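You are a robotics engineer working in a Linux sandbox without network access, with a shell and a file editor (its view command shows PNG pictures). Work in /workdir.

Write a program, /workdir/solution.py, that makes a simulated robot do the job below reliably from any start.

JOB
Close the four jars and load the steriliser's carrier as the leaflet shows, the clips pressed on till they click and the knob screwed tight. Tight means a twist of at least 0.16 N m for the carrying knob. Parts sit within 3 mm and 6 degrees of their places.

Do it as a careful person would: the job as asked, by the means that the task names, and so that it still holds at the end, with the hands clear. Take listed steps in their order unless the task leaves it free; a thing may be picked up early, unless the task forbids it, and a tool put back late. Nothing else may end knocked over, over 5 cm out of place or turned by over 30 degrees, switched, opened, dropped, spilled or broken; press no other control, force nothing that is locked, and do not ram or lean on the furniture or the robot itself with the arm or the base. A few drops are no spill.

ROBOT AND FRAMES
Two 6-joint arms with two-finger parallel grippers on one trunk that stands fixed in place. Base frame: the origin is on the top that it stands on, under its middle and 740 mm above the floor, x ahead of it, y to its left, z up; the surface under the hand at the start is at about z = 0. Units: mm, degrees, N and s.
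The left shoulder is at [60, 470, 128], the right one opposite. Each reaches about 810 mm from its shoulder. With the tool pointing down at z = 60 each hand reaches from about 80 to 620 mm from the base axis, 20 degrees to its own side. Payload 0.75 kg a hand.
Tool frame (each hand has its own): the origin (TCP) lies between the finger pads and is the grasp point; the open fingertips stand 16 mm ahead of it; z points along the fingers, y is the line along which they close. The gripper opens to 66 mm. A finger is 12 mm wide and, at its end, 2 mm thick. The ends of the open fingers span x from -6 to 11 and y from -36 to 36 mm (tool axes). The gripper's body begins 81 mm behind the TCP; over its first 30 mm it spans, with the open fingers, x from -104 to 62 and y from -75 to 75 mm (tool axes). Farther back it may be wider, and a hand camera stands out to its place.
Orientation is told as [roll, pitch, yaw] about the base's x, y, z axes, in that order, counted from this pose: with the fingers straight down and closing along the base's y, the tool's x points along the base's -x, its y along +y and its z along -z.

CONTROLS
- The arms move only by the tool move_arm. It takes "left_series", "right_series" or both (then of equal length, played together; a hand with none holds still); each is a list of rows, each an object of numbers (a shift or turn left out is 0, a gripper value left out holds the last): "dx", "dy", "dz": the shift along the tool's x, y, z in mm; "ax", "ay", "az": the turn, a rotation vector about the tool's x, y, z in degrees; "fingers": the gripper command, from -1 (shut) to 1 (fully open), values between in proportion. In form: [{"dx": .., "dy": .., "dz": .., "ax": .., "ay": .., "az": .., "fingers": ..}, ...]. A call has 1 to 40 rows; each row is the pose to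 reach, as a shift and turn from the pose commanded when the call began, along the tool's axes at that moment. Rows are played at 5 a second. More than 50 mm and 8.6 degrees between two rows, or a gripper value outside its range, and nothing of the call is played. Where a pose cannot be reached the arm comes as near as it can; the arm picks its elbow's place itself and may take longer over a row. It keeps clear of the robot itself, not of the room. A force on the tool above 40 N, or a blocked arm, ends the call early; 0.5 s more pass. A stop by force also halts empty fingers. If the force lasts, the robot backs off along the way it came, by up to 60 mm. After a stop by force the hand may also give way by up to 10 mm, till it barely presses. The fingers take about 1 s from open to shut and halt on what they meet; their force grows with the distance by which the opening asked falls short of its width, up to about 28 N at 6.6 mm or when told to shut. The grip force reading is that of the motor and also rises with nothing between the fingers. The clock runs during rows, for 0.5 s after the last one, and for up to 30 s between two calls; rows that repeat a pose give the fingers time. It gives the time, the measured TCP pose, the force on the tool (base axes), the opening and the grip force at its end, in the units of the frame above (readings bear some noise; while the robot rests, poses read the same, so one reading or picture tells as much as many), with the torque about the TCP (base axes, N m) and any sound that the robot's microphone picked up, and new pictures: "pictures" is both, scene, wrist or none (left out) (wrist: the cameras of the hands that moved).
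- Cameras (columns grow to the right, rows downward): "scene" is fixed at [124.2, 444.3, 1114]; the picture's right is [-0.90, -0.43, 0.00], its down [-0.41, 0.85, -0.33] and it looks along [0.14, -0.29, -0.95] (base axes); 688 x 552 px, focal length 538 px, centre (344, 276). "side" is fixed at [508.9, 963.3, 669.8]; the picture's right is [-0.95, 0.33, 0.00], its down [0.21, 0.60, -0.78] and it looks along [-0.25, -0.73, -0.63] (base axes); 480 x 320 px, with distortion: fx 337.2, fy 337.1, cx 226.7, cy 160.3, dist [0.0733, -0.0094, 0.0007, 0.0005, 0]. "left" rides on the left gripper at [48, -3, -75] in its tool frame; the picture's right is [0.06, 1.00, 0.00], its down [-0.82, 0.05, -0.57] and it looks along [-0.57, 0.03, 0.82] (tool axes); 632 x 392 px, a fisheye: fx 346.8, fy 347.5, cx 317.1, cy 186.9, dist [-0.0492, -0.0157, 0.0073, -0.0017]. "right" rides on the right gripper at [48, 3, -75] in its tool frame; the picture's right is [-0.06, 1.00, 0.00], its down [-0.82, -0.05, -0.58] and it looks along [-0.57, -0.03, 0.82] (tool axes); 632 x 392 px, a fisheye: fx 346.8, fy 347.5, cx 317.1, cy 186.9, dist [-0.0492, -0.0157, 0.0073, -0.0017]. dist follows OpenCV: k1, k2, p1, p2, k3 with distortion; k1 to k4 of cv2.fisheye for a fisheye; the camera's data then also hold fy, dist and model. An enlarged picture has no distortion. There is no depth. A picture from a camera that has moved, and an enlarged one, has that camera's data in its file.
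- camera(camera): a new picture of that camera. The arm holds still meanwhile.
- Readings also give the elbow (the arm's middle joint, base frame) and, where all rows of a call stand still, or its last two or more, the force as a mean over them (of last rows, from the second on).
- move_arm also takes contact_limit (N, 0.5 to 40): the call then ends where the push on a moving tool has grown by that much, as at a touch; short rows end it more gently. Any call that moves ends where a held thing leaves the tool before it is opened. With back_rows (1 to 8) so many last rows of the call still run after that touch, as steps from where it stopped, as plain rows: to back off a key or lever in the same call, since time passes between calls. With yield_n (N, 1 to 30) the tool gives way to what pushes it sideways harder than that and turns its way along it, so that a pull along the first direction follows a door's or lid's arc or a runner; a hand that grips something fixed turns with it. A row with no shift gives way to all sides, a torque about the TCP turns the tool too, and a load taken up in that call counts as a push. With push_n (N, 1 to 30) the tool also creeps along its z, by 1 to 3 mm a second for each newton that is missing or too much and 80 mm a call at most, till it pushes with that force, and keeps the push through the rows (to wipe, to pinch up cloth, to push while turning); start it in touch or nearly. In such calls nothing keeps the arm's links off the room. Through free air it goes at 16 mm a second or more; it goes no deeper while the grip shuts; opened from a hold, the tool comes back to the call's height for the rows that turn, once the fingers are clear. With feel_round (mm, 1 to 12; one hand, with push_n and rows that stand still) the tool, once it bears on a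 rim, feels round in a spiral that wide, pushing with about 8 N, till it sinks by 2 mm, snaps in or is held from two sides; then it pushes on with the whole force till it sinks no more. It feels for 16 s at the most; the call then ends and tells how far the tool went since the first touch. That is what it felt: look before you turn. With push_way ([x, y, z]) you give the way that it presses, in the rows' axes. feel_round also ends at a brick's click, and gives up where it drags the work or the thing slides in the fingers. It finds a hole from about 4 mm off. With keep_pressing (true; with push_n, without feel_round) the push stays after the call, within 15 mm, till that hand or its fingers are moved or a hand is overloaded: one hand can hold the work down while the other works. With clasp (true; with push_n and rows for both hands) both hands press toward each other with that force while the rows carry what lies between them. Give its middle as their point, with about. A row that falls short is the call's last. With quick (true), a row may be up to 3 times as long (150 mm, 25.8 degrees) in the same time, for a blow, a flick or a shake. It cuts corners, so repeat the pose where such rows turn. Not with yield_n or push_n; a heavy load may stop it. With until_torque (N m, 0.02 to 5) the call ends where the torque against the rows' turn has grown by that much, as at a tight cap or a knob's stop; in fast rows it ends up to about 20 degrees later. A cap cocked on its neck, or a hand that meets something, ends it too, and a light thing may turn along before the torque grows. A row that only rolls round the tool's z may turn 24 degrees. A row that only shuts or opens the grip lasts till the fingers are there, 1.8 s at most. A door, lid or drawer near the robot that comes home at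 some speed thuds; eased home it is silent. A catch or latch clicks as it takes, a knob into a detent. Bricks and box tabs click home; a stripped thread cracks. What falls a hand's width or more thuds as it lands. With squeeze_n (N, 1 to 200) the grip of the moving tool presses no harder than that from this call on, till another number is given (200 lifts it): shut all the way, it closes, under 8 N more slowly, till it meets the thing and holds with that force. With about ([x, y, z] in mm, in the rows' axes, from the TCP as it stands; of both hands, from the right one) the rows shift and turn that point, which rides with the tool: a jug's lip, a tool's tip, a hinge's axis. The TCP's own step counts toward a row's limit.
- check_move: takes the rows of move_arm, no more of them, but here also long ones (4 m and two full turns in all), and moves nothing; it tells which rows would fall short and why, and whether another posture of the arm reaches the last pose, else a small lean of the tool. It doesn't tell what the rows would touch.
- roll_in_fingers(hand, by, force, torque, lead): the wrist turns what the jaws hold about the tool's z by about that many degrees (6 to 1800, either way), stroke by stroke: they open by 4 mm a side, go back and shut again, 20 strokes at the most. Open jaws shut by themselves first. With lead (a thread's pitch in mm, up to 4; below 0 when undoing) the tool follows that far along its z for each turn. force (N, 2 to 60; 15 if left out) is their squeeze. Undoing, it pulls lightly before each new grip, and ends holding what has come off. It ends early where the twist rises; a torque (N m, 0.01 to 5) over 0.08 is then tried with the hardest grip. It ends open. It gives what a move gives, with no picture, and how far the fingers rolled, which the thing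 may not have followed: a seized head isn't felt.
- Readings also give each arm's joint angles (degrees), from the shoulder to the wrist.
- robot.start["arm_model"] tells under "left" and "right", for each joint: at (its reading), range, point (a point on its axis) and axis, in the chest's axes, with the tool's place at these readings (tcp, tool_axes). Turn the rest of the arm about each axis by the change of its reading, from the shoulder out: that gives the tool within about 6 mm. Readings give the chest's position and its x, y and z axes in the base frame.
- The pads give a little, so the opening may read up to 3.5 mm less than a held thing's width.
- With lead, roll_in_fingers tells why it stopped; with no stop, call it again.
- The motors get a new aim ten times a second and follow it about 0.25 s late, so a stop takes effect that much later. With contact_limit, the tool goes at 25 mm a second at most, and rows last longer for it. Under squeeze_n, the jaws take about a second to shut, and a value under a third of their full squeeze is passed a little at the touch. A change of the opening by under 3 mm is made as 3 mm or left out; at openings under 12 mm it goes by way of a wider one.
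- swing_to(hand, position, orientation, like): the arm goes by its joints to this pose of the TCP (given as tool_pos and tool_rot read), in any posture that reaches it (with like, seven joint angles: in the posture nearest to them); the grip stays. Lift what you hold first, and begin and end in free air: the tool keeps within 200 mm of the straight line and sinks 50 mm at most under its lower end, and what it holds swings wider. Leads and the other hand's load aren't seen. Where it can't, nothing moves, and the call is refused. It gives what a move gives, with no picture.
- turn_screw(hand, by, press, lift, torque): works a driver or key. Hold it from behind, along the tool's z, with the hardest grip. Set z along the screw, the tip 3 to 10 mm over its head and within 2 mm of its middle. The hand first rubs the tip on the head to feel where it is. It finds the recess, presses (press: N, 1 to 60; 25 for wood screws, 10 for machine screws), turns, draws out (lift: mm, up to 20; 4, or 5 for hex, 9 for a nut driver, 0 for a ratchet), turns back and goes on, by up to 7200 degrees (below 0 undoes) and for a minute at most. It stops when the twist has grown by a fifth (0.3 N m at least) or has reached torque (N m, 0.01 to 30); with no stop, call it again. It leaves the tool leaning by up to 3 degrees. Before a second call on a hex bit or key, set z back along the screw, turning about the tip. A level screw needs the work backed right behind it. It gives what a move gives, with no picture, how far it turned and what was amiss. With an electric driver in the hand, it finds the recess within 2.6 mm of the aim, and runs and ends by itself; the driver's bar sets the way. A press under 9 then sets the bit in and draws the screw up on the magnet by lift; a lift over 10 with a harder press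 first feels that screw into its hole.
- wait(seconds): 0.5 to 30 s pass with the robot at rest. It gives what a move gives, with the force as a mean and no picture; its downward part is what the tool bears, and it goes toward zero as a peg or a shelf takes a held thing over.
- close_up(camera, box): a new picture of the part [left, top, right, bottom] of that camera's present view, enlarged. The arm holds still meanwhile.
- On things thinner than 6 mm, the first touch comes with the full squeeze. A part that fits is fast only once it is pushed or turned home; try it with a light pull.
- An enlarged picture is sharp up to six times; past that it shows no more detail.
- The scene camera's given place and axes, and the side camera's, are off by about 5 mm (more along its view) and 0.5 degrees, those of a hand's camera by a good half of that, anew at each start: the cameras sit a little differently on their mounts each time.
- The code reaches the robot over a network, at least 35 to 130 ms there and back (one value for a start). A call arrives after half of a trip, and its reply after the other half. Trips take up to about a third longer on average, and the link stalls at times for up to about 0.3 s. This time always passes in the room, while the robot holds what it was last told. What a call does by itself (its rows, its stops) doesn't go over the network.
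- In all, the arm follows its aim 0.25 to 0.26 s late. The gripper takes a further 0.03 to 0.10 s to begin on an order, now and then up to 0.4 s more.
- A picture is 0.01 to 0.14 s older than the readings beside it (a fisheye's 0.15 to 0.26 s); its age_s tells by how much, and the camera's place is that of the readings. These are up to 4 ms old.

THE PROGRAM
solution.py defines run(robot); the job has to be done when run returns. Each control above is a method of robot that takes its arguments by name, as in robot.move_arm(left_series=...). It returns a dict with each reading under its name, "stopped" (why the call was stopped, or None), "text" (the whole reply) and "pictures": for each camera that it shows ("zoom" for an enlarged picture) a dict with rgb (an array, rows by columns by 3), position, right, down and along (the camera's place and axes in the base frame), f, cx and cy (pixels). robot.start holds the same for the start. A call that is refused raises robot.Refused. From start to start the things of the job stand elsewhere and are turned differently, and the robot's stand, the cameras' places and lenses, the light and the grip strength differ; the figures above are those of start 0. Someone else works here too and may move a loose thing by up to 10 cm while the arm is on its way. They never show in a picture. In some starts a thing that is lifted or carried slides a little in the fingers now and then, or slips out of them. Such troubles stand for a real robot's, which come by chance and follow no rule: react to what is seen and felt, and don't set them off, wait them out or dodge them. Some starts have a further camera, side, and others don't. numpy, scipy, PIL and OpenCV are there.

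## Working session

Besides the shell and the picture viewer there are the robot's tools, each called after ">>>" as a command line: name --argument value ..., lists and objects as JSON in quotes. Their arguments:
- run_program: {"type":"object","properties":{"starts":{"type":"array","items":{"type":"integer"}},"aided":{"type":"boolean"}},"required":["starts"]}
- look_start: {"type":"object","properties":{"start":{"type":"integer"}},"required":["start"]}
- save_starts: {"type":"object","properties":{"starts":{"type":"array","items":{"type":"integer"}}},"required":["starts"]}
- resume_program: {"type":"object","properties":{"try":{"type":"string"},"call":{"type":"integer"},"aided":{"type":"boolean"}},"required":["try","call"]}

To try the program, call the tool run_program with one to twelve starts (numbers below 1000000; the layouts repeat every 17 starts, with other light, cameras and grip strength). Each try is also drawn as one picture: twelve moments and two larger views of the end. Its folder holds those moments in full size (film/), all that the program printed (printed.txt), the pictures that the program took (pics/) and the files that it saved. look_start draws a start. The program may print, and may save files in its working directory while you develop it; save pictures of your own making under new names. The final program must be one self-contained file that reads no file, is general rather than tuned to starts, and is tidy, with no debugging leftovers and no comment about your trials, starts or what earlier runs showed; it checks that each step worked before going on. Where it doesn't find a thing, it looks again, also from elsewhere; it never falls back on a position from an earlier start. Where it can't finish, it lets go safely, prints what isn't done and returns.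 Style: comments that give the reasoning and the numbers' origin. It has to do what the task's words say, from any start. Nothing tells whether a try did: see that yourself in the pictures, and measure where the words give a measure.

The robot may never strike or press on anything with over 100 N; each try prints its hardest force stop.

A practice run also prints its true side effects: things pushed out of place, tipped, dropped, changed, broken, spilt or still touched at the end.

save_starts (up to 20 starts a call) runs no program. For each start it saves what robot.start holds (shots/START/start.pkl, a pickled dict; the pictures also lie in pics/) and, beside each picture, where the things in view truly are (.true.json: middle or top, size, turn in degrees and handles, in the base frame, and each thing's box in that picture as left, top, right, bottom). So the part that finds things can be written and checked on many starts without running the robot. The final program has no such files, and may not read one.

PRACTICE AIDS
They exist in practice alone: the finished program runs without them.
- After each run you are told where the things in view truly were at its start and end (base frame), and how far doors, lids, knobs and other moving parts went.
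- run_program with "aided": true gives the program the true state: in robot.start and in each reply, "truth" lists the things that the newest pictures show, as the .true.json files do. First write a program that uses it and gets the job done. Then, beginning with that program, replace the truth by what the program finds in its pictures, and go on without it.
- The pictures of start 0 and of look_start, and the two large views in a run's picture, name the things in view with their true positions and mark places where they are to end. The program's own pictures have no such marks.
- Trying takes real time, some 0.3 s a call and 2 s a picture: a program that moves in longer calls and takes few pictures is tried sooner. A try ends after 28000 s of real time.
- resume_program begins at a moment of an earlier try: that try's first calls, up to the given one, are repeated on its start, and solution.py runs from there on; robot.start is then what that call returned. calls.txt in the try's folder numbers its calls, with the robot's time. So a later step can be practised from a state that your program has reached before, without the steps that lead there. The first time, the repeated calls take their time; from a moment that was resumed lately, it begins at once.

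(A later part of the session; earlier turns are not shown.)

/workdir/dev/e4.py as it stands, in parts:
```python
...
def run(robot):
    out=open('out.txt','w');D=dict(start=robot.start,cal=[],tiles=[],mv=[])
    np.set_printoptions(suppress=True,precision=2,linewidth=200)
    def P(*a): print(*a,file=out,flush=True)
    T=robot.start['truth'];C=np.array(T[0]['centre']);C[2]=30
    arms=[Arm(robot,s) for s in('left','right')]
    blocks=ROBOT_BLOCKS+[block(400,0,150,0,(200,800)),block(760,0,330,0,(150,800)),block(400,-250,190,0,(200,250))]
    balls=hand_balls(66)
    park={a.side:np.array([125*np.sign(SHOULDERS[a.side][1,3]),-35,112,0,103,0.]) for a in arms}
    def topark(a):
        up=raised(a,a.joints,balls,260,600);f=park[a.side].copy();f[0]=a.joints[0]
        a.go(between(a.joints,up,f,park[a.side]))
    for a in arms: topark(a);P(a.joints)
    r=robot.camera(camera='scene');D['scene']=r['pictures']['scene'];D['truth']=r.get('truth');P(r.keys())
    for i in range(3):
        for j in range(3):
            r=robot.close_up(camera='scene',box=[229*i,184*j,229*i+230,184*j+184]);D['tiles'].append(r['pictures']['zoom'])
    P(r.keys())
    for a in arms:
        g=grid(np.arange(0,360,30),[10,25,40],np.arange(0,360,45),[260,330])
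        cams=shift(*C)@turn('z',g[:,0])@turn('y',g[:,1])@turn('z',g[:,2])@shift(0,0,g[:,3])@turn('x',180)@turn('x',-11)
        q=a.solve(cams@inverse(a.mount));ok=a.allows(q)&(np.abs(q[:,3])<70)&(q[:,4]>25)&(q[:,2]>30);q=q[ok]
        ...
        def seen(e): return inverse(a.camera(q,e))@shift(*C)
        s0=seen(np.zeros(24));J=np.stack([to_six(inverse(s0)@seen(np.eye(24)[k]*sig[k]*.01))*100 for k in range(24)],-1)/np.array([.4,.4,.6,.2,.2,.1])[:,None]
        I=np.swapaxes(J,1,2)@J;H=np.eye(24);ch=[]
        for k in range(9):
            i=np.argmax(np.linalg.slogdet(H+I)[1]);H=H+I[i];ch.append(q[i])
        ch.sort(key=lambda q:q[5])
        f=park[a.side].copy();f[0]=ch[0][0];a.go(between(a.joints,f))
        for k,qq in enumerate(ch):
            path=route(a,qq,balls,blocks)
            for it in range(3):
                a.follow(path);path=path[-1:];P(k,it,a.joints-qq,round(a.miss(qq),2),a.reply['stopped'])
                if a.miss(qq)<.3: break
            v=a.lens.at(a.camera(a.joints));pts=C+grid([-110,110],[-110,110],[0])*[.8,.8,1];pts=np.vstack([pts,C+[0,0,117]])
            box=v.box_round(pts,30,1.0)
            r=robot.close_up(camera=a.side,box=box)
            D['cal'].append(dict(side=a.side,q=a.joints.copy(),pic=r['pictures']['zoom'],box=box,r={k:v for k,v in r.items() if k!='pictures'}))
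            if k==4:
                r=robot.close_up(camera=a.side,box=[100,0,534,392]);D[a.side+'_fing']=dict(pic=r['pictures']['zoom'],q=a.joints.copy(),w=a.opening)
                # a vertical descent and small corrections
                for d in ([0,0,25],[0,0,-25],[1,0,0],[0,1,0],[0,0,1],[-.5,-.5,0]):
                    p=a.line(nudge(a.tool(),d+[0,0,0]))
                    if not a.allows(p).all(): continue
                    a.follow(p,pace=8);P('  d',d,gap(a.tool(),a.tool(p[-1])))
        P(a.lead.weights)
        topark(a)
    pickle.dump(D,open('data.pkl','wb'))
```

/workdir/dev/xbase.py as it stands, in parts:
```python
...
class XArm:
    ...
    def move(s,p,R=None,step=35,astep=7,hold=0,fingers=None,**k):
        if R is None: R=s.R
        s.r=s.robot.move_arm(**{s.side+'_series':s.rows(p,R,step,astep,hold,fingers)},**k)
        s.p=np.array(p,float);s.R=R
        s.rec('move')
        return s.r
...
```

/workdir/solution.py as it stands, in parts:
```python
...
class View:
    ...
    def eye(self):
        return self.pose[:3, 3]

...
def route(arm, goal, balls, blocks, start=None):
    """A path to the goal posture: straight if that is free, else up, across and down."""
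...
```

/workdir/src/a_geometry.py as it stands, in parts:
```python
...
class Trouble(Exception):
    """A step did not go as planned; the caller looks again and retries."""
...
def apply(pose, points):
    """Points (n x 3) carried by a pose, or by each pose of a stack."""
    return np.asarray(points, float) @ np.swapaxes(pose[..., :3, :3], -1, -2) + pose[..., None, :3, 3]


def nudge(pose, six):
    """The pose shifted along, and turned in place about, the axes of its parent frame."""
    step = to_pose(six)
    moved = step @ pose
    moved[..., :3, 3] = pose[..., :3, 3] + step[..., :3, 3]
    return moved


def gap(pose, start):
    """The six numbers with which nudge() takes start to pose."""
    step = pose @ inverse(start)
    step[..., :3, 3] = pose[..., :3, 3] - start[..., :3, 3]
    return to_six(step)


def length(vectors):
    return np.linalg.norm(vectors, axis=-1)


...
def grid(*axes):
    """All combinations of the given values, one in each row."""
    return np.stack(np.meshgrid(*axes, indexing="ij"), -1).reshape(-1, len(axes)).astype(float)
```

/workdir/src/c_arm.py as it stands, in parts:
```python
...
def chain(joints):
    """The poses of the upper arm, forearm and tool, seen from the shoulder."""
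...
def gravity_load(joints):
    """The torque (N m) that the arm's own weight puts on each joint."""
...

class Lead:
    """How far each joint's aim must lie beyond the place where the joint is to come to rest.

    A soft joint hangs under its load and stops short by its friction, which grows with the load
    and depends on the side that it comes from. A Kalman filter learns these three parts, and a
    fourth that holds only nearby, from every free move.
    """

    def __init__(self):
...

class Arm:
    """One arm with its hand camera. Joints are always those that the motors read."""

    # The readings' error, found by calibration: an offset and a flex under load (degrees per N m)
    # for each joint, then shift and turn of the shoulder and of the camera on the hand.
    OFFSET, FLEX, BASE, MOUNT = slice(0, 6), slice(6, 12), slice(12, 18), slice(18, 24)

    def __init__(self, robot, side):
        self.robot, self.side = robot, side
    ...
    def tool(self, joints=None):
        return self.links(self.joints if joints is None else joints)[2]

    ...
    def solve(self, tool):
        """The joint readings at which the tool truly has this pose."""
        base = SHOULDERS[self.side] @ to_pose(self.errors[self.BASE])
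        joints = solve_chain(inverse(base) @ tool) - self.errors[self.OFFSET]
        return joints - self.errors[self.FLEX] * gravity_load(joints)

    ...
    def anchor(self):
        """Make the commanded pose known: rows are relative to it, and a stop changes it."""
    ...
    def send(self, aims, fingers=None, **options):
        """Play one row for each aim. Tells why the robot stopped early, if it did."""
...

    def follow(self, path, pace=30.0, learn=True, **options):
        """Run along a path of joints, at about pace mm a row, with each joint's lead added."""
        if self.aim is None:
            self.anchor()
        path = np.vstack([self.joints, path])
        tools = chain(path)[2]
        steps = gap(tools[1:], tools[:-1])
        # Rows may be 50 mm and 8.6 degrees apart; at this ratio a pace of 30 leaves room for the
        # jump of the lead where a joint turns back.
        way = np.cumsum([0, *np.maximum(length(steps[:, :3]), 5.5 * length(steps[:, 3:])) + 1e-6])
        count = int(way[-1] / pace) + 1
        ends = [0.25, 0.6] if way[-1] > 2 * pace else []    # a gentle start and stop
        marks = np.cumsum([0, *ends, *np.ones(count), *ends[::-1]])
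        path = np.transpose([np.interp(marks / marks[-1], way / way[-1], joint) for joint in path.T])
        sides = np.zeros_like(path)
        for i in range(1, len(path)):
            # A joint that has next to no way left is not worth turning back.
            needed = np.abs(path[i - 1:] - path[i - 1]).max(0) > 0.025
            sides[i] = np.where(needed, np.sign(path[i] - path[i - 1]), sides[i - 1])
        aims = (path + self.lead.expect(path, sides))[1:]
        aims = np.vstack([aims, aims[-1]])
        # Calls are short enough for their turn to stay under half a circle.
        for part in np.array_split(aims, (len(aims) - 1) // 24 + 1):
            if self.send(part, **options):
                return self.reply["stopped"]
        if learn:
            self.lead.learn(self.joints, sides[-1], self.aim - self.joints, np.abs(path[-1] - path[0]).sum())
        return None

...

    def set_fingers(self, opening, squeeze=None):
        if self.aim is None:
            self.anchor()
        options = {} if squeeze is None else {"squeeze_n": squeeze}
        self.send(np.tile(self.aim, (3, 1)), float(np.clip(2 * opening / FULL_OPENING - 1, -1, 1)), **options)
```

```bash
cd /workdir; python3 - <<'E'
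import re
s=open('src/c_arm.py').read()
a=s.index('class Lead:');b=s.index('class Arm:')
s=s[:a]+'''def jacobian(joints):
    """The tool's shift and turn (rows) for one degree of each joint (columns)."""
    return gap(chain(joints + 0.01 * np.eye(6))[2], chain(joints)[2]).T / 0.01


class Lead:
    """How far each joint's aim must lie beyond the place where the joint is to come to rest.

    A soft joint hangs under its load and stops short by its friction, which grows with the load
    and depends on the side that it comes from. A Kalman filter learns these three parts, and a
    fourth that holds only nearby, from every free move.
    """

    # Repeated moves to one aim scatter by this much at the tool (mm and degrees).
    SCATTER = np.array([0.5, 0.5, 0.8, 0.15, 0.17, 0.13])

    def __init__(self):
        # First guesses, from stepping each joint to and fro.
        self.weights = grid([0], [0.15] * 6, [0], [0])
        self.weights[1:3] = [-0.1, 0.3, 0.04, 0], [-0.08, 0.15, 0.04, 0]
        self.doubt = np.diag(np.tile([0.08, 0.12, 0.04, 0.1], 6) ** 2)

    @staticmethod
    def terms(joints, sides):
        load = gravity_load(joints)
        return np.stack([load, sides, sides * np.abs(load), np.ones_like(load)], -1)

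    def expect(self, joints, sides):
        return np.sum(self.terms(joints, sides) * self.weights, -1)

    def learn(self, joints, sides, lead, travel):
        drift = min(0.01 + 0.003 * travel, 0.08)
        self.doubt += np.diag(np.tile([0, drift / 5, 0, drift], 6) ** 2)
        moved = sides != 0
        terms = (np.eye(6)[:, :, None] * self.terms(joints, sides)).reshape(6, 24)[moved]
        scatter = (np.linalg.pinv(jacobian(joints)) * self.SCATTER)[moved]
        noise = scatter @ scatter.T + 0.03 ** 2 * np.eye(len(scatter))
        gain = self.doubt @ terms.T @ np.linalg.inv(terms @ self.doubt @ terms.T + noise)
        self.weights += (gain @ (lead[moved] - terms @ self.weights.ravel())).reshape(6, 4)
        self.doubt -= gain @ terms @ self.doubt


'''+s[b:]
a=s.index('    def follow(');b=s.index('    def set_fingers')
s=s[:a]+'''    def follow(self, path, pace=40.0, learn=True, **options):
        """Run along a path of joints, at about pace mm a row, with each joint's lead added."""
        if self.aim is None:
            self.anchor()
        path = resample(np.vstack([self.joints, path]), pace, gentle=True)
        sides = np.zeros_like(path)
        for i in range(1, len(path)):
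            # A joint that has next to no way left is not worth turning back.
            needed = np.abs(path[i - 1:] - path[i - 1]).max(0) > 0.05
            sides[i] = np.where(needed, np.sign(path[i] - path[i - 1]), sides[i - 1])
        aims = np.vstack([self.aim, (path + self.lead.expect(path, sides))[1:]])
        # Where a joint turns back its lead jumps, which can make a row too long.
        aims = np.vstack([resample(aims[i:i + 2], 47)[1:] for i in range(len(aims) - 1)] + [aims[-1]])
        # Calls are short enough for their turn to stay under half a circle.
        for part in np.array_split(aims, (len(aims) - 1) // 22 + 1):
            if self.send(part, **options):
                return self.reply["stopped"]
        if learn:
            # Only a joint that has come a fair way from one side shows its friction.
            sides = sides[-1] * (np.abs(path[-4:] - path[-1]).max(0) > 0.25)
            self.lead.learn(self.joints, sides, self.aim - self.joints, np.abs(path[-1] - path[0]).sum())
        return None

    def go(self, path, pace=40.0):
        """Follow a path through free air."""
        stopped = self.follow(path, pace)
        if stopped:
            raise Trouble(f"the {self.side} arm was stopped: {stopped}")

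    def line(self, tool):
        """The joints along the straight line from the tool's present pose to this one."""
        start = self.tool()
        return self.solve(nudge(start, np.linspace(0, 1, 9)[1:, None] * gap(tool, start)))

    def settle(self, tool, point=(0, 0, 0), within=1.0, tries=4):
        """Bring a point that rides with the tool to its place, coming from a little above.

        Tiny corrections are lost in the joints' friction, so each try backs every joint off by
        half a degree or more and comes in afresh, with the lead learnt from the try before.
        """
        goal = self.solve(tool)
        back = self.solve(nudge(tool, [0, 0, 7, 0, 0, 0])) - goal
        back[[0, 3]] = 0.4, -0.6    # waist and forearm roll, in the senses that cancel at the tool
        back = np.copysign(np.maximum(np.abs(back), 0.4), back)
        for _ in range(tries):
            self.go([goal + back, goal], pace=6)
            miss = (apply(self.tool(), [point]) - apply(tool, [point]))[0]
            if length(miss * [1, 1, 0.6]) < within:
                break
        return miss

'''+s[b:]
a=s.index('class Lead:')
s=s[:a]+'''def resample(path, pace, gentle=False):
    """A path of joints in even steps of the tool, with short ones at its ends if gentle."""
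    tools = chain(path)[2]
    steps = gap(tools[1:], tools[:-1])
    # A row may be 50 mm or 8.6 degrees long, so a degree counts for 5.8 mm.
    way = np.cumsum([0, *np.maximum(length(steps[:, :3]), 5.8 * length(steps[:, 3:])) + 1e-6])
    ends = [0.2, 0.55] if gentle and way[-1] > 3 * pace else []
    marks = np.cumsum([0, *ends, *np.ones(int(way[-1] / pace - 2 * sum(ends)) + 1), *ends[::-1]])
    return np.transpose([np.interp(marks / marks[-1], way / way[-1], joint) for joint in path.T])


'''+s[a:]
open('src/c_arm.py','w').write(s)
s=open('dev/e4.py').read()
a=s.index("            path=route");b=s.index("            v=a.lens")
s=s[:a]+'''            a.go(route(a,qq,balls,blocks));P(k,gap(a.tool(),a.tool(qq)),[l for l in a.reply['text'].split('\\n') if not l.startswith(('left','right','chest','t:'))])
            if k%3==1:
                for it in range(3): P('   settle',a.settle(a.tool(qq),tries=1))
'''+s[b:]
a=s.index("                # a vertical");b=s.index("        P(a.lead.weights)")
s=s[:a]+s[b:]
s=s.replace("D['scene']=r['pictures']['scene'];","D['scene']=r['pictures']['scene'];P(r['text']);").replace("D=dict(start=robot.start,cal=[],tiles=[],mv=[])","D=SAVE;D.update(cal=[],tiles=[])").replace("out=open('out.txt','w');","").replace("    def P(*a): print(*a,file=out,flush=True)\n","    P=log\n").replace("    pickle.dump(D,open('data.pkl','wb'))\n","").replace("r={k:v for k,v in r.items() if k!='pictures'}","")
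open('dev/e4.py','w').write(s)
E
python3 - <<'E'
exec(open('/workdir/src/a_geometry.py').read()+open('/workdir/src/c_arm.py').read())
np.set_printoptions(suppress=True,precision=2,linewidth=200)
print(jacobian(np.array([0,20,60,0,100,0.])))
E
cat src/[a-d]_*.py dev/e4.py dev/rec.py > solution.py
```

```text
[[-0.    1.98 -2.58 -0.   -3.49  0.  ]
 [ 7.92  0.    0.    3.44  0.    0.  ]
 [ 0.   -7.92 -5.16  0.    0.    0.  ]
 [ 0.    0.    0.    0.98  0.   -0.  ]
 [ 0.    1.    1.   -0.    1.    0.  ]
 [ 1.    0.    0.    0.17  0.   -1.  ]]
```

>>> run_program --starts '[18,19,20,22,23,24,25,29,32,33]' --aided true

```text
start 18: the program ran to its end; ended at 162 s after 86 calls; force stops 0; side effects: none; picture: runs/013_start18/film.png
truly, at the start (base frame, mm): jar carrier middle [189.0, 20.0, 74.0], turned 168.0 degrees; cherry jar middle [491.0, 249.0, 41.0], turned 135.0 degrees; rubber seal middle [246.0, -193.0, 18.0], turned 180.0 degrees; glass lid middle [432.0, 152.0, 9.0], turned 85.0 degrees; bean jar middle [441.0, 21.0, 41.0], turned -140.0 degrees; rubber seal middle [246.0, -277.0, 18.0], turned 180.0 degrees; glass lid middle [45.0, 261.0, 9.0], turned -31.0 degrees; mirabelle jar middle [262.0, 522.0, 41.0], turned -23.0 degrees; rubber seal middle [245.0, -361.0, 18.0], turned 180.0 degrees; glass lid middle [184.0, 273.0, 9.0], turned 97.0 degrees; damson jar middle [480.0, 412.0, 41.0], turned 40.0 degrees; rubber seal middle [245.0, -445.0, 18.0], turned 180.0 degrees; glass lid middle [347.0, 314.0, 9.0], turned -41.0 degrees; preserving thermometer middle [568.0, -118.0, 98.0], turned -87.0 degrees; spring clip middle [77.0, -177.0, 7.0], turned -4.0 degrees; spring clip middle [454.0, -484.0, 7.0], turned 175.0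 degrees
truly, at the end (base frame, mm): jar carrier middle [189.0, 20.0, 74.0], turned 168.0 degrees; cherry jar middle [491.0, 249.0, 41.0], turned 135.0 degrees; rubber seal middle [246.0, -193.0, 18.0], turned 180.0 degrees; glass lid middle [432.0, 152.0, 9.0], turned 85.0 degrees; bean jar middle [441.0, 21.0, 41.0], turned -140.0 degrees; rubber seal middle [246.0, -277.0, 18.0], turned 180.0 degrees; glass lid middle [45.0, 261.0, 9.0], turned -31.0 degrees; mirabelle jar middle [262.0, 522.0, 41.0], turned -23.0 degrees; rubber seal middle [245.0, -361.0, 18.0], turned 180.0 degrees; glass lid middle [184.0, 273.0, 9.0], turned 97.0 degrees; damson jar middle [480.0, 412.0, 41.0], turned 40.0 degrees; rubber seal middle [245.0, -445.0, 18.0], turned 180.0 degrees; glass lid middle [347.0, 314.0, 9.0], turned -41.0 degrees; preserving thermometer middle [568.0, -118.0, 98.0], turned -87.0 degrees; spring clip middle [77.0, -177.0, 7.0], turned -4.0 degrees; spring clip middle [454.0, -484.0, 7.0], turned 175.0 degrees

start 19: the program ran to its end; ended at 153 s after 85 calls; force stops 0; side effects: none; picture: runs/013_start19/film.png
truly, at the start (base frame, mm): jar carrier middle [395.0, -51.0, 74.0], turned -89.0 degrees; cherry jar middle [403.0, 212.0, 41.0], turned -27.0 degrees; rubber seal middle [283.0, -239.0, 18.0], turned -180.0 degrees; glass lid middle [330.0, 116.0, 9.0], turned 75.0 degrees; bean jar middle [203.0, -9.0, 41.0], turned 116.0 degrees; rubber seal middle [284.0, -323.0, 18.0], turned -180.0 degrees; glass lid middle [172.0, 246.0, 9.0], turned -145.0 degrees; mirabelle jar middle [399.0, 389.0, 41.0], turned -34.0 degrees; rubber seal middle [285.0, -407.0, 18.0], turned -180.0 degrees; glass lid middle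 [527.0, 275.0, 9.0], turned -50.0 degrees; damson jar middle [267.0, 240.0, 41.0], turned 66.0 degrees; rubber seal middle [285.0, -491.0, 18.0], turned -180.0 degrees; glass lid middle [208.0, 424.0, 9.0], turned 13.0 degrees; preserving thermometer middle [509.0, -225.0, 98.0], turned -105.0 degrees; spring clip middle [581.0, -41.0, 7.0], turned -123.0 degrees; spring clip middle [387.0, -320.0, 7.0], turned 153.0 degrees
truly, at the end (base frame, mm): jar carrier middle [395.0, -51.0, 74.0], turned -89.0 degrees; cherry jar middle [403.0, 212.0, 41.0], turned -27.0 degrees; rubber seal middle [283.0, -239.0, 18.0], turned -180.0 degrees; glass lid middle [330.0, 116.0, 9.0], turned 75.0 degrees; bean jar middle [203.0, -9.0, 41.0], turned 116.0 degrees; rubber seal middle [284.0, -323.0, 18.0], turned -180.0 degrees; glass lid middle [172.0, 246.0, 9.0], turned -145.0 degrees; mirabelle jar middle [399.0, 389.0, 41.0], turned -34.0 degrees; rubber seal middle [285.0, -407.0, 18.0], turned -180.0 degrees; glass lid middle [527.0, 275.0, 9.0], turned -50.0 degrees; damson jar middle [267.0, 240.0, 41.0], turned 66.0 degrees; rubber seal middle [285.0, -491.0, 18.0], turned -180.0 degrees; glass lid middle [208.0, 424.0, 9.0], turned 13.0 degrees; preserving thermometer middle [509.0, -225.0, 98.0], turned -105.0 degrees; spring clip middle [581.0, -41.0, 7.0], turned -123.0 degrees; spring clip middle [387.0, -320.0, 7.0], turned 153.0 degrees

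start 20: the program ran to its end; ended at 161 s after 86 calls; force stops 0; side effects: none; picture: runs/013_start20/film.png
truly, at the start (base frame, mm): jar carrier middle [347.0, 91.0, 74.0], turned -88.0 degrees; cherry jar middle [232.0, 567.0, 41.0], turned 160.0 degrees; rubber seal middle [232.0, -103.0, 18.0], turned 170.0 degrees; glass lid middle [458.0, 374.0, 9.0], turned -13.0 degrees; bean jar middle [138.0, 280.0, 41.0], turned 84.0 degrees; rubber seal middle [218.0, -186.0, 18.0], turned 170.0 degrees; glass lid middle [432.0, 288.0, 9.0], turned -95.0 degrees; mirabelle jar middle [365.0, 589.0, 41.0], turned 24.0 degrees; rubber seal middle [203.0, -269.0, 18.0], turned 170.0 degrees; glass lid middle [309.0, 258.0, 9.0], turned 96.0 degrees; damson jar middle [409.0, 491.0, 41.0], turned 161.0 degrees; rubber seal middle [189.0, -352.0, 18.0], turned 170.0 degrees; glass lid middle [239.0, 391.0, 9.0], turned -2.0 degrees; preserving thermometer middle [491.0, -96.0, 98.0], turned -92.0 degrees; spring clip middle [192.0, 0.0, 7.0], turned -108.0 degrees; spring clip middle [618.0, 1.0, 7.0], turned -87.0 degrees
truly, at the end (base frame, mm): jar carrier middle [347.0, 91.0, 74.0], turned -88.0 degrees; cherry jar middle [232.0, 567.0, 41.0], turned 160.0 degrees; rubber seal middle [232.0, -103.0, 18.0], turned 170.0 degrees; glass lid middle [458.0, 374.0, 9.0], turned -13.0 degrees; bean jar middle [138.0, 280.0, 41.0], turned 84.0 degrees; rubber seal middle [218.0, -186.0, 18.0], turned 170.0 degrees; glass lid middle [432.0, 288.0, 9.0], turned -95.0 degrees; mirabelle jar middle [365.0, 589.0, 41.0], turned 24.0 degrees; rubber seal middle [203.0, -269.0, 18.0], turned 170.0 degrees; glass lid middle [309.0, 258.0,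 9.0], turned 96.0 degrees; damson jar middle [409.0, 491.0, 41.0], turned 161.0 degrees; rubber seal middle [189.0, -352.0, 18.0], turned 170.0 degrees; glass lid middle [239.0, 391.0, 9.0], turned -2.0 degrees; preserving thermometer middle [491.0, -96.0, 98.0], turned -92.0 degrees; spring clip middle [192.0, 0.0, 7.0], turned -108.0 degrees; spring clip middle [618.0, 1.0, 7.0], turned -87.0 degrees

start 22: the program ran to its end; ended at 151 s after 85 calls; force stops 0; side effects: none; picture: runs/013_start22/film.png
truly, at the start (base frame, mm): jar carrier middle [368.0, 65.0, 74.0], turned -84.0 degrees; cherry jar middle [150.0, 674.0, 25.0], turned 165.0 degrees; rubber seal middle [280.0, -137.0, 18.0], turned 179.0 degrees; glass lid middle [620.0, 37.0, 9.0], turned 156.0 degrees; bean jar middle [351.0, 425.0, 41.0], turned -17.0 degrees; rubber seal middle [279.0, -221.0, 18.0], turned 179.0 degrees; glass lid middle [319.0, 269.0, 9.0], turned 84.0 degrees; mirabelle jar middle [422.0, 273.0, 41.0], turned -107.0 degrees; rubber seal middle [278.0, -305.0, 18.0], turned 179.0 degrees; glass lid middle [462.0, 365.0, 9.0], turned 61.0 degrees; damson jar middle [222.0, 353.0, 41.0], turned -132.0 degrees; rubber seal middle [276.0, -389.0, 18.0], turned 179.0 degrees; glass lid middle [461.0, 597.0, 9.0], turned -166.0 degrees; preserving thermometer middle [548.0, -176.0, 98.0], turned -104.0 degrees; spring clip middle [605.0, -65.0, 7.0], turned 58.0 degrees; spring clip middle [412.0, -146.0, 7.0], turned -123.0 degrees
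truly, at the end (base frame, mm): jar carrier middle [368.0, 65.0, 74.0], turned -84.0 degrees; cherry jar middle [150.0, 674.0, 25.0], turned 165.0 degrees; rubber seal middle [280.0, -137.0, 18.0], turned 179.0 degrees; glass lid middle [620.0, 37.0, 9.0], turned 156.0 degrees; bean jar middle [351.0, 425.0, 41.0], turned -17.0 degrees; rubber seal middle [279.0, -221.0, 18.0], turned 179.0 degrees; glass lid middle [319.0, 269.0, 9.0], turned 84.0 degrees; mirabelle jar middle [422.0, 273.0, 41.0], turned -107.0 degrees; rubber seal middle [278.0, -305.0, 18.0], turned 179.0 degrees; glass lid middle [462.0, 365.0, 9.0], turned 61.0 degrees; damson jar middle [222.0, 353.0, 41.0], turned -132.0 degrees; rubber seal middle [276.0, -389.0, 18.0], turned 179.0 degrees; glass lid middle [461.0, 597.0, 9.0], turned -166.0 degrees; preserving thermometer middle [548.0, -176.0, 98.0], turned -104.0 degrees; spring clip middle [605.0, -65.0, 7.0], turned 58.0 degrees; spring clip middle [412.0, -146.0, 7.0], turned -123.0 degrees

start 23: the program ran to its end; ended at 170 s after 88 calls; force stops 0; side effects: none; picture: runs/013_start23/film.png
truly, at the start (base frame, mm): jar carrier middle [345.0, 53.0, 74.0], turned -91.0 degrees; cherry jar middle [299.0, 354.0, 41.0], turned -152.0 degrees; rubber seal middle [213.0, -152.0, 18.0], turned 179.0 degrees; glass lid middle [371.0, 255.0, 9.0], turned -108.0 degrees; bean jar middle [549.0, 51.0, 41.0], turned -37.0 degrees; rubber seal middle [211.0, -236.0, 18.0], turned 179.0 degrees; glass lid middle [57.0, 232.0, 9.0], turned 67.0 degrees; mirabelle jar middle [440.0, 542.0, 41.0], turned 118.0 degrees; rubber seal middle [209.0, -320.0, 18.0], turned 179.0 degrees; glass lid middle [397.0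, 444.0, 9.0], turned 46.0 degrees; damson jar middle [174.0, 166.0, 41.0], turned 165.0 degrees; rubber seal middle [207.0, -404.0, 18.0], turned 179.0 degrees; glass lid middle [303.0, 503.0, 9.0], turned -166.0 degrees; preserving thermometer middle [591.0, -75.0, 98.0], turned -104.0 degrees; spring clip middle [165.0, -36.0, 7.0], turned 128.0 degrees; spring clip middle [378.0, -176.0, 7.0], turned 5.0 degrees
truly, at the end (base frame, mm): jar carrier middle [345.0, 53.0, 74.0], turned -91.0 degrees; cherry jar middle [299.0, 354.0, 41.0], turned -152.0 degrees; rubber seal middle [213.0, -152.0, 18.0], turned 179.0 degrees; glass lid middle [371.0, 255.0, 9.0], turned -108.0 degrees; bean jar middle [549.0, 51.0, 41.0], turned -37.0 degrees; rubber seal middle [211.0, -236.0, 18.0], turned 179.0 degrees; glass lid middle [57.0, 232.0, 9.0], turned 67.0 degrees; mirabelle jar middle [440.0, 542.0, 41.0], turned 118.0 degrees; rubber seal middle [209.0, -320.0, 18.0], turned 179.0 degrees; glass lid middle [397.0, 444.0, 9.0], turned 46.0 degrees; damson jar middle [174.0, 166.0, 41.0], turned 165.0 degrees; rubber seal middle [207.0, -404.0, 18.0], turned 179.0 degrees; glass lid middle [303.0, 503.0, 9.0], turned -166.0 degrees; preserving thermometer middle [591.0, -75.0, 98.0], turned -104.0 degrees; spring clip middle [165.0, -36.0, 7.0], turned 128.0 degrees; spring clip middle [378.0, -176.0, 7.0], turned 5.0 degrees

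start 24: the program ran to its end; ended at 153 s after 84 calls; force stops 0; side effects: none; picture: runs/013_start24/film.png
truly, at the start (base frame, mm): jar carrier middle [410.0, 13.0, 74.0], turned -92.0 degrees; cherry jar middle [451.0, 220.0, 41.0], turned -63.0 degrees; rubber seal middle [272.0, -196.0, 18.0], turned 180.0 degrees; glass lid middle [345.0, 290.0, 9.0], turned -140.0 degrees; bean jar middle [441.0, 322.0, 41.0], turned -76.0 degrees; rubber seal middle [272.0, -280.0, 18.0], turned 180.0 degrees; glass lid middle [187.0, 123.0, 9.0], turned -138.0 degrees; mirabelle jar middle [465.0, 499.0, 41.0], turned -134.0 degrees; rubber seal middle [271.0, -364.0, 18.0], turned 180.0 degrees; glass lid middle [207.0, 214.0, 9.0], turned 3.0 degrees; damson jar middle [594.0, 17.0, 41.0], turned 108.0 degrees; rubber seal middle [271.0, -448.0, 18.0], turned 180.0 degrees; glass lid middle [340.0, 182.0, 9.0], turned 79.0 degrees; preserving thermometer middle [618.0, -137.0, 98.0], turned -91.0 degrees; spring clip middle [698.0, -325.0, 7.0], turned -66.0 degrees; spring clip middle [179.0, 20.0, 7.0], turned -126.0 degrees
truly, at the end (base frame, mm): jar carrier middle [410.0, 13.0, 74.0], turned -92.0 degrees; cherry jar middle [451.0, 220.0, 41.0], turned -63.0 degrees; rubber seal middle [272.0, -196.0, 18.0], turned 180.0 degrees; glass lid middle [345.0, 290.0, 9.0], turned -140.0 degrees; bean jar middle [441.0, 322.0, 41.0], turned -76.0 degrees; rubber seal middle [272.0, -280.0, 18.0], turned 180.0 degrees; glass lid middle [187.0, 123.0, 9.0], turned -138.0 degrees; mirabelle jar middle [465.0, 499.0, 41.0], turned -134.0 degrees; rubber seal middle [271.0, -364.0, 18.0], turned 180.0 degrees; glass lid middle [207.0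, 214.0, 9.0], turned 3.0 degrees; damson jar middle [594.0, 17.0, 41.0], turned 108.0 degrees; rubber seal middle [271.0, -448.0, 18.0], turned 180.0 degrees; glass lid middle [340.0, 182.0, 9.0], turned 79.0 degrees; preserving thermometer middle [618.0, -137.0, 98.0], turned -91.0 degrees; spring clip middle [698.0, -325.0, 7.0], turned -66.0 degrees; spring clip middle [179.0, 20.0, 7.0], turned -126.0 degrees

start 25: the program ran to its end; ended at 157 s after 85 calls; force stops 0; side effects: none; picture: runs/013_start25/film.png
truly, at the start (base frame, mm): jar carrier middle [383.0, 57.0, 74.0], turned -91.0 degrees; cherry jar middle [469.0, 519.0, 41.0], turned -87.0 degrees; rubber seal middle [276.0, -128.0, 18.0], turned -175.0 degrees; glass lid middle [412.0, 399.0, 9.0], turned -86.0 degrees; bean jar middle [423.0, 282.0, 41.0], turned 55.0 degrees; rubber seal middle [284.0, -211.0, 18.0], turned -175.0 degrees; glass lid middle [518.0, 291.0, 9.0], turned 82.0 degrees; mirabelle jar middle [449.0, 602.0, 41.0], turned 95.0 degrees; rubber seal middle [292.0, -295.0, 18.0], turned -175.0 degrees; glass lid middle [200.0, 119.0, 9.0], turned 47.0 degrees; damson jar middle [206.0, 286.0, 41.0], turned -2.0 degrees; rubber seal middle [300.0, -379.0, 18.0], turned -175.0 degrees; glass lid middle [317.0, 529.0, 9.0], turned 64.0 degrees; preserving thermometer middle [554.0, -121.0, 98.0], turned -90.0 degrees; spring clip middle [433.0, -124.0, 7.0], turned 35.0 degrees; spring clip middle [154.0, -23.0, 7.0], turned -81.0 degrees
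truly, at the end (base frame, mm): jar carrier middle [383.0, 57.0, 74.0], turned -91.0 degrees; cherry jar middle [469.0, 519.0, 41.0], turned -87.0 degrees; rubber seal middle [276.0, -128.0, 18.0], turned -175.0 degrees; glass lid middle [412.0, 399.0, 9.0], turned -86.0 degrees; bean jar middle [423.0, 282.0, 41.0], turned 55.0 degrees; rubber seal middle [284.0, -211.0, 18.0], turned -175.0 degrees; glass lid middle [518.0, 291.0, 9.0], turned 82.0 degrees; mirabelle jar middle [449.0, 602.0, 41.0], turned 95.0 degrees; rubber seal middle [292.0, -295.0, 18.0], turned -175.0 degrees; glass lid middle [200.0, 119.0, 9.0], turned 47.0 degrees; damson jar middle [206.0, 286.0, 41.0], turned -2.0 degrees; rubber seal middle [300.0, -379.0, 18.0], turned -175.0 degrees; glass lid middle [317.0, 529.0, 9.0], turned 64.0 degrees; preserving thermometer middle [554.0, -121.0, 98.0], turned -90.0 degrees; spring clip middle [433.0, -124.0, 7.0], turned 35.0 degrees; spring clip middle [154.0, -23.0, 7.0], turned -81.0 degrees

start 29: the program ran to its end; ended at 158 s after 85 calls; force stops 0; side effects: none; picture: runs/013_start29/film.png
truly, at the start (base frame, mm): jar carrier middle [343.0, 39.0, 74.0], turned -1.0 degrees; cherry jar middle [442.0, 546.0, 41.0], turned 7.0 degrees; rubber seal middle [280.0, -140.0, 18.0], turned -179.0 degrees; glass lid middle [543.0, -72.0, 9.0], turned -2.0 degrees; bean jar middle [462.0, 317.0, 41.0], turned -91.0 degrees; rubber seal middle [281.0, -224.0, 18.0], turned -179.0 degrees; glass lid middle [121.0, 300.0, 9.0], turned 149.0 degrees; mirabelle jar middle [536.0, 222.0, 41.0], turned -59.0 degrees; rubber seal middle [283.0, -308.0, 18.0], turned -179.0 degrees; glass lid middle [403.0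, 220.0, 9.0], turned 28.0 degrees; damson jar middle [322.0, 330.0, 41.0], turned 22.0 degrees; rubber seal middle [284.0, -392.0, 18.0], turned -179.0 degrees; glass lid middle [268.0, 499.0, 9.0], turned -9.0 degrees; preserving thermometer middle [533.0, -165.0, 98.0], turned -88.0 degrees; spring clip middle [615.0, 8.0, 7.0], turned 164.0 degrees; spring clip middle [113.0, -121.0, 7.0], turned -75.0 degrees
truly, at the end (base frame, mm): jar carrier middle [343.0, 39.0, 74.0], turned -1.0 degrees; cherry jar middle [442.0, 546.0, 41.0], turned 7.0 degrees; rubber seal middle [280.0, -140.0, 18.0], turned -179.0 degrees; glass lid middle [543.0, -72.0, 9.0], turned -2.0 degrees; bean jar middle [462.0, 317.0, 41.0], turned -91.0 degrees; rubber seal middle [281.0, -224.0, 18.0], turned -179.0 degrees; glass lid middle [121.0, 300.0, 9.0], turned 149.0 degrees; mirabelle jar middle [536.0, 222.0, 41.0], turned -59.0 degrees; rubber seal middle [283.0, -308.0, 18.0], turned -179.0 degrees; glass lid middle [403.0, 220.0, 9.0], turned 28.0 degrees; damson jar middle [322.0, 330.0, 41.0], turned 22.0 degrees; rubber seal middle [284.0, -392.0, 18.0], turned -179.0 degrees; glass lid middle [268.0, 499.0, 9.0], turned -9.0 degrees; preserving thermometer middle [533.0, -165.0, 98.0], turned -88.0 degrees; spring clip middle [615.0, 8.0, 7.0], turned 164.0 degrees; spring clip middle [113.0, -121.0, 7.0], turned -75.0 degrees

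start 32: the program ran to its end; ended at 147 s after 86 calls; force stops 0; side effects: none; picture: runs/013_start32/film.png
truly, at the start (base frame, mm): jar carrier middle [420.0, -49.0, 74.0], turned -91.0 degrees; cherry jar middle [220.0, 66.0, 41.0], turned 126.0 degrees; rubber seal middle [201.0, -246.0, 18.0], turned -164.0 degrees; glass lid middle [313.0, 187.0, 9.0], turned -174.0 degrees; bean jar middle [223.0, -35.0, 41.0], turned 2.0 degrees; rubber seal middle [224.0, -327.0, 18.0], turned -164.0 degrees; glass lid middle [425.0, 517.0, 9.0], turned 27.0 degrees; mirabelle jar middle [216.0, 215.0, 41.0], turned 41.0 degrees; rubber seal middle [247.0, -408.0, 18.0], turned -164.0 degrees; glass lid middle [494.0, 225.0, 9.0], turned 12.0 degrees; damson jar middle [402.0, 307.0, 41.0], turned 91.0 degrees; rubber seal middle [270.0, -489.0, 18.0], turned -164.0 degrees; glass lid middle [244.0, 323.0, 9.0], turned -92.0 degrees; preserving thermometer middle [542.0, -304.0, 98.0], turned -96.0 degrees; spring clip middle [574.0, -104.0, 7.0], turned -111.0 degrees; spring clip middle [234.0, -112.0, 7.0], turned 175.0 degrees
truly, at the end (base frame, mm): jar carrier middle [420.0, -49.0, 74.0], turned -91.0 degrees; cherry jar middle [220.0, 66.0, 41.0], turned 126.0 degrees; rubber seal middle [201.0, -246.0, 18.0], turned -164.0 degrees; glass lid middle [313.0, 187.0, 9.0], turned -174.0 degrees; bean jar middle [223.0, -35.0, 41.0], turned 2.0 degrees; rubber seal middle [224.0, -327.0, 18.0], turned -164.0 degrees; glass lid middle [425.0, 517.0, 9.0], turned 27.0 degrees; mirabelle jar middle [216.0, 215.0, 41.0], turned 41.0 degrees; rubber seal middle [247.0, -408.0, 18.0], turned -164.0 degrees; glass lid middle [494.0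, 225.0, 9.0], turned 12.0 degrees; damson jar middle [402.0, 307.0, 41.0], turned 91.0 degrees; rubber seal middle [270.0, -489.0, 18.0], turned -164.0 degrees; glass lid middle [244.0, 323.0, 9.0], turned -92.0 degrees; preserving thermometer middle [542.0, -304.0, 98.0], turned -96.0 degrees; spring clip middle [574.0, -104.0, 7.0], turned -111.0 degrees; spring clip middle [234.0, -112.0, 7.0], turned 175.0 degrees

start 33: the program ran to its end; ended at 158 s after 85 calls; force stops 0; side effects: none; picture: runs/013_start33/film.png
truly, at the start (base frame, mm): jar carrier middle [372.0, 24.0, 74.0], turned -74.0 degrees; cherry jar middle [461.0, 507.0, 41.0], turned -172.0 degrees; rubber seal middle [236.0, -193.0, 18.0], turned -178.0 degrees; glass lid middle [142.0, 43.0, 9.0], turned 118.0 degrees; bean jar middle [447.0, 224.0, 41.0], turned 40.0 degrees; rubber seal middle [238.0, -277.0, 18.0], turned -178.0 degrees; glass lid middle [299.0, 252.0, 9.0], turned 12.0 degrees; mirabelle jar middle [152.0, 335.0, 41.0], turned 40.0 degrees; rubber seal middle [240.0, -361.0, 18.0], turned -178.0 degrees; glass lid middle [126.0, 201.0, 9.0], turned -18.0 degrees; damson jar middle [454.0, 400.0, 41.0], turned 60.0 degrees; rubber seal middle [243.0, -445.0, 18.0], turned -178.0 degrees; glass lid middle [342.0, 365.0, 9.0], turned -32.0 degrees; preserving thermometer middle [576.0, -114.0, 98.0], turned -130.0 degrees; spring clip middle [23.0, -301.0, 7.0], turned -40.0 degrees; spring clip middle [551.0, -239.0, 7.0], turned 67.0 degrees
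truly, at the end (base frame, mm): jar carrier middle [372.0, 24.0, 74.0], turned -74.0 degrees; cherry jar middle [461.0, 507.0, 41.0], turned -172.0 degrees; rubber seal middle [236.0, -193.0, 18.0], turned -178.0 degrees; glass lid middle [142.0, 43.0, 9.0], turned 118.0 degrees; bean jar middle [447.0, 224.0, 41.0], turned 40.0 degrees; rubber seal middle [238.0, -277.0, 18.0], turned -178.0 degrees; glass lid middle [299.0, 252.0, 9.0], turned 12.0 degrees; mirabelle jar middle [152.0, 335.0, 41.0], turned 40.0 degrees; rubber seal middle [240.0, -361.0, 18.0], turned -178.0 degrees; glass lid middle [126.0, 201.0, 9.0], turned -18.0 degrees; damson jar middle [454.0, 400.0, 41.0], turned 60.0 degrees; rubber seal middle [243.0, -445.0, 18.0], turned -178.0 degrees; glass lid middle [342.0, 365.0, 9.0], turned -32.0 degrees; preserving thermometer middle [576.0, -114.0, 98.0], turned -130.0 degrees; spring clip middle [23.0, -301.0, 7.0], turned -40.0 degrees; spring clip middle [551.0, -239.0, 7.0], turned 67.0 degrees
```

```bash
cd /workdir; tail -qn1 runs/013_*/out.txt; sed 's/  */ /g' runs/013_start20/out.txt
```

```text
[86] real time 125 cpu 2
[85] real time 117 cpu 2
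[86] real time 122 cpu 2
[85] real time 112 cpu 2
[88] real time 127 cpu 2
[84] real time 116 cpu 2
[85] real time 118 cpu 2
[85] real time 118 cpu 2
[86] real time 121 cpu 2
[85] real time 120 cpu 2
[3] [124.95 -35.5 112.62 0. 103.38 0.05]
[6] [-124.62 -35.41 112.31 -0.1 102.9 0.25]
[7] taken
[7] dict_keys(['stopped', 'text', 'taken', 'truth', 'pictures'])
[16] dict_keys(['stopped', 'text', '2.99 times; it has an f, cx and cy of its own', 'truth', 'pictures'])
[16] left 183
[20] 0 [-0.63 0.92 -1.26 0.1 0.16 0.14] []
[22] 1 [ 2.94 3.31 -0.39 0.4 -0.21 0.06] []
[23] settle [-0.86 -1.29 -2.29]
[24] settle [-0.46 -1.49 -2.49]
[25] settle [-1.06 -0.59 -1.19]
[27] 2 [ 1.08 0.03 0.45 0.12 -0.02 0.05] []
[29] 3 [-0.11 -0.02 -0.43 -0.36 0.16 0.2 ] []
[31] 4 [-0.91 0.78 -0.88 0.08 0.34 -0.19] []
[32] settle [-0.61 -1.22 -1.58]
[33] settle [-0.51 0.18 -0.08]
[34] settle [-0.21 -0.12 -0.78]
[37] 5 [ 0.19 -0.12 0.02 -0.06 -0.14 0.06] []
[40] 6 [-0.15 -0.14 0.14 0.29 -0.15 -0.16] []
[43] 7 [ 0.93 0.42 0.33 0.08 -0.14 -0.04] []
[44] settle [1.13 0.02 0.53]
[45] settle [-0.67 0.02 -1.37]
[46] settle [ 0.23 -0.28 -0.77]
[48] 8 [-0.42 -0.42 -0.39 -0.05 0.04 -0.21] []
[49] [[ 0. -0.01 0. -0.05]
 [-0.1 0.18 0.07 -0.2 ]
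 [-0.09 0.17 0.06 -0. ]
 [-0.16 0.14 0.01 0.01]
 [-0.03 0.17 -0. -0.04]
 [ 0. 0.07 0. -0.01]]
[52] right 29
[55] 0 [-1.7 -0.86 -2.8 -0.46 0.24 0.08] []
[57] 1 [-1.15 1.02 0.4 0.06 0.08 0.28] []
[58] settle [ 0.85 0.42 -2.8 ]
[59] settle [ 0.45 0.22 -0.4 ]
[60] settle [ 1.15 -0.18 -0.6 ]
[62] 2 [ 1.43 -1.01 0.56 0.02 0.02 0.02] []
[64] 3 [-1.83 1.43 0.47 -0.06 -0.04 0.24] []
[67] 4 [ 1.8 -0.3 -2.13 -0.6 0.01 -0.22] []
[68] settle [ 0.8 -0.5 -0.23]
[69] settle [ 0.3 -0.6 0.27]
[70] settle [-0.5 -1. 1.37]
[73] 5 [-0.7 -0.2 1.17 -0.2 0.13 0.23] []
[75] 6 [ 1.01 -0.06 0.47 0.28 0.31 0.01] []
[77] 7 [-2.17 0.01 -1.05 0.19 0.15 0.23] []
[78] settle [-0.57 -0.39 -0.25]
[79] settle [-0.17 -0.69 -1.15]
[80] settle [-0.27 0.01 1.55]
[82] 8 [ 0.13 0.11 -2.85 -0.35 -0.07 0.09] []
[83] [[ 0. 0.06 0. -0.01]
 [-0.12 0.32 0.05 0. ]
 [-0.12 0.17 0.06 0.05]
 [-0.18 0.12 0. -0.09]
 [-0.02 0.12 0. -0.07]
 [ 0. 0.16 0. -0.06]]
[86] real time 122 cpu 2
```

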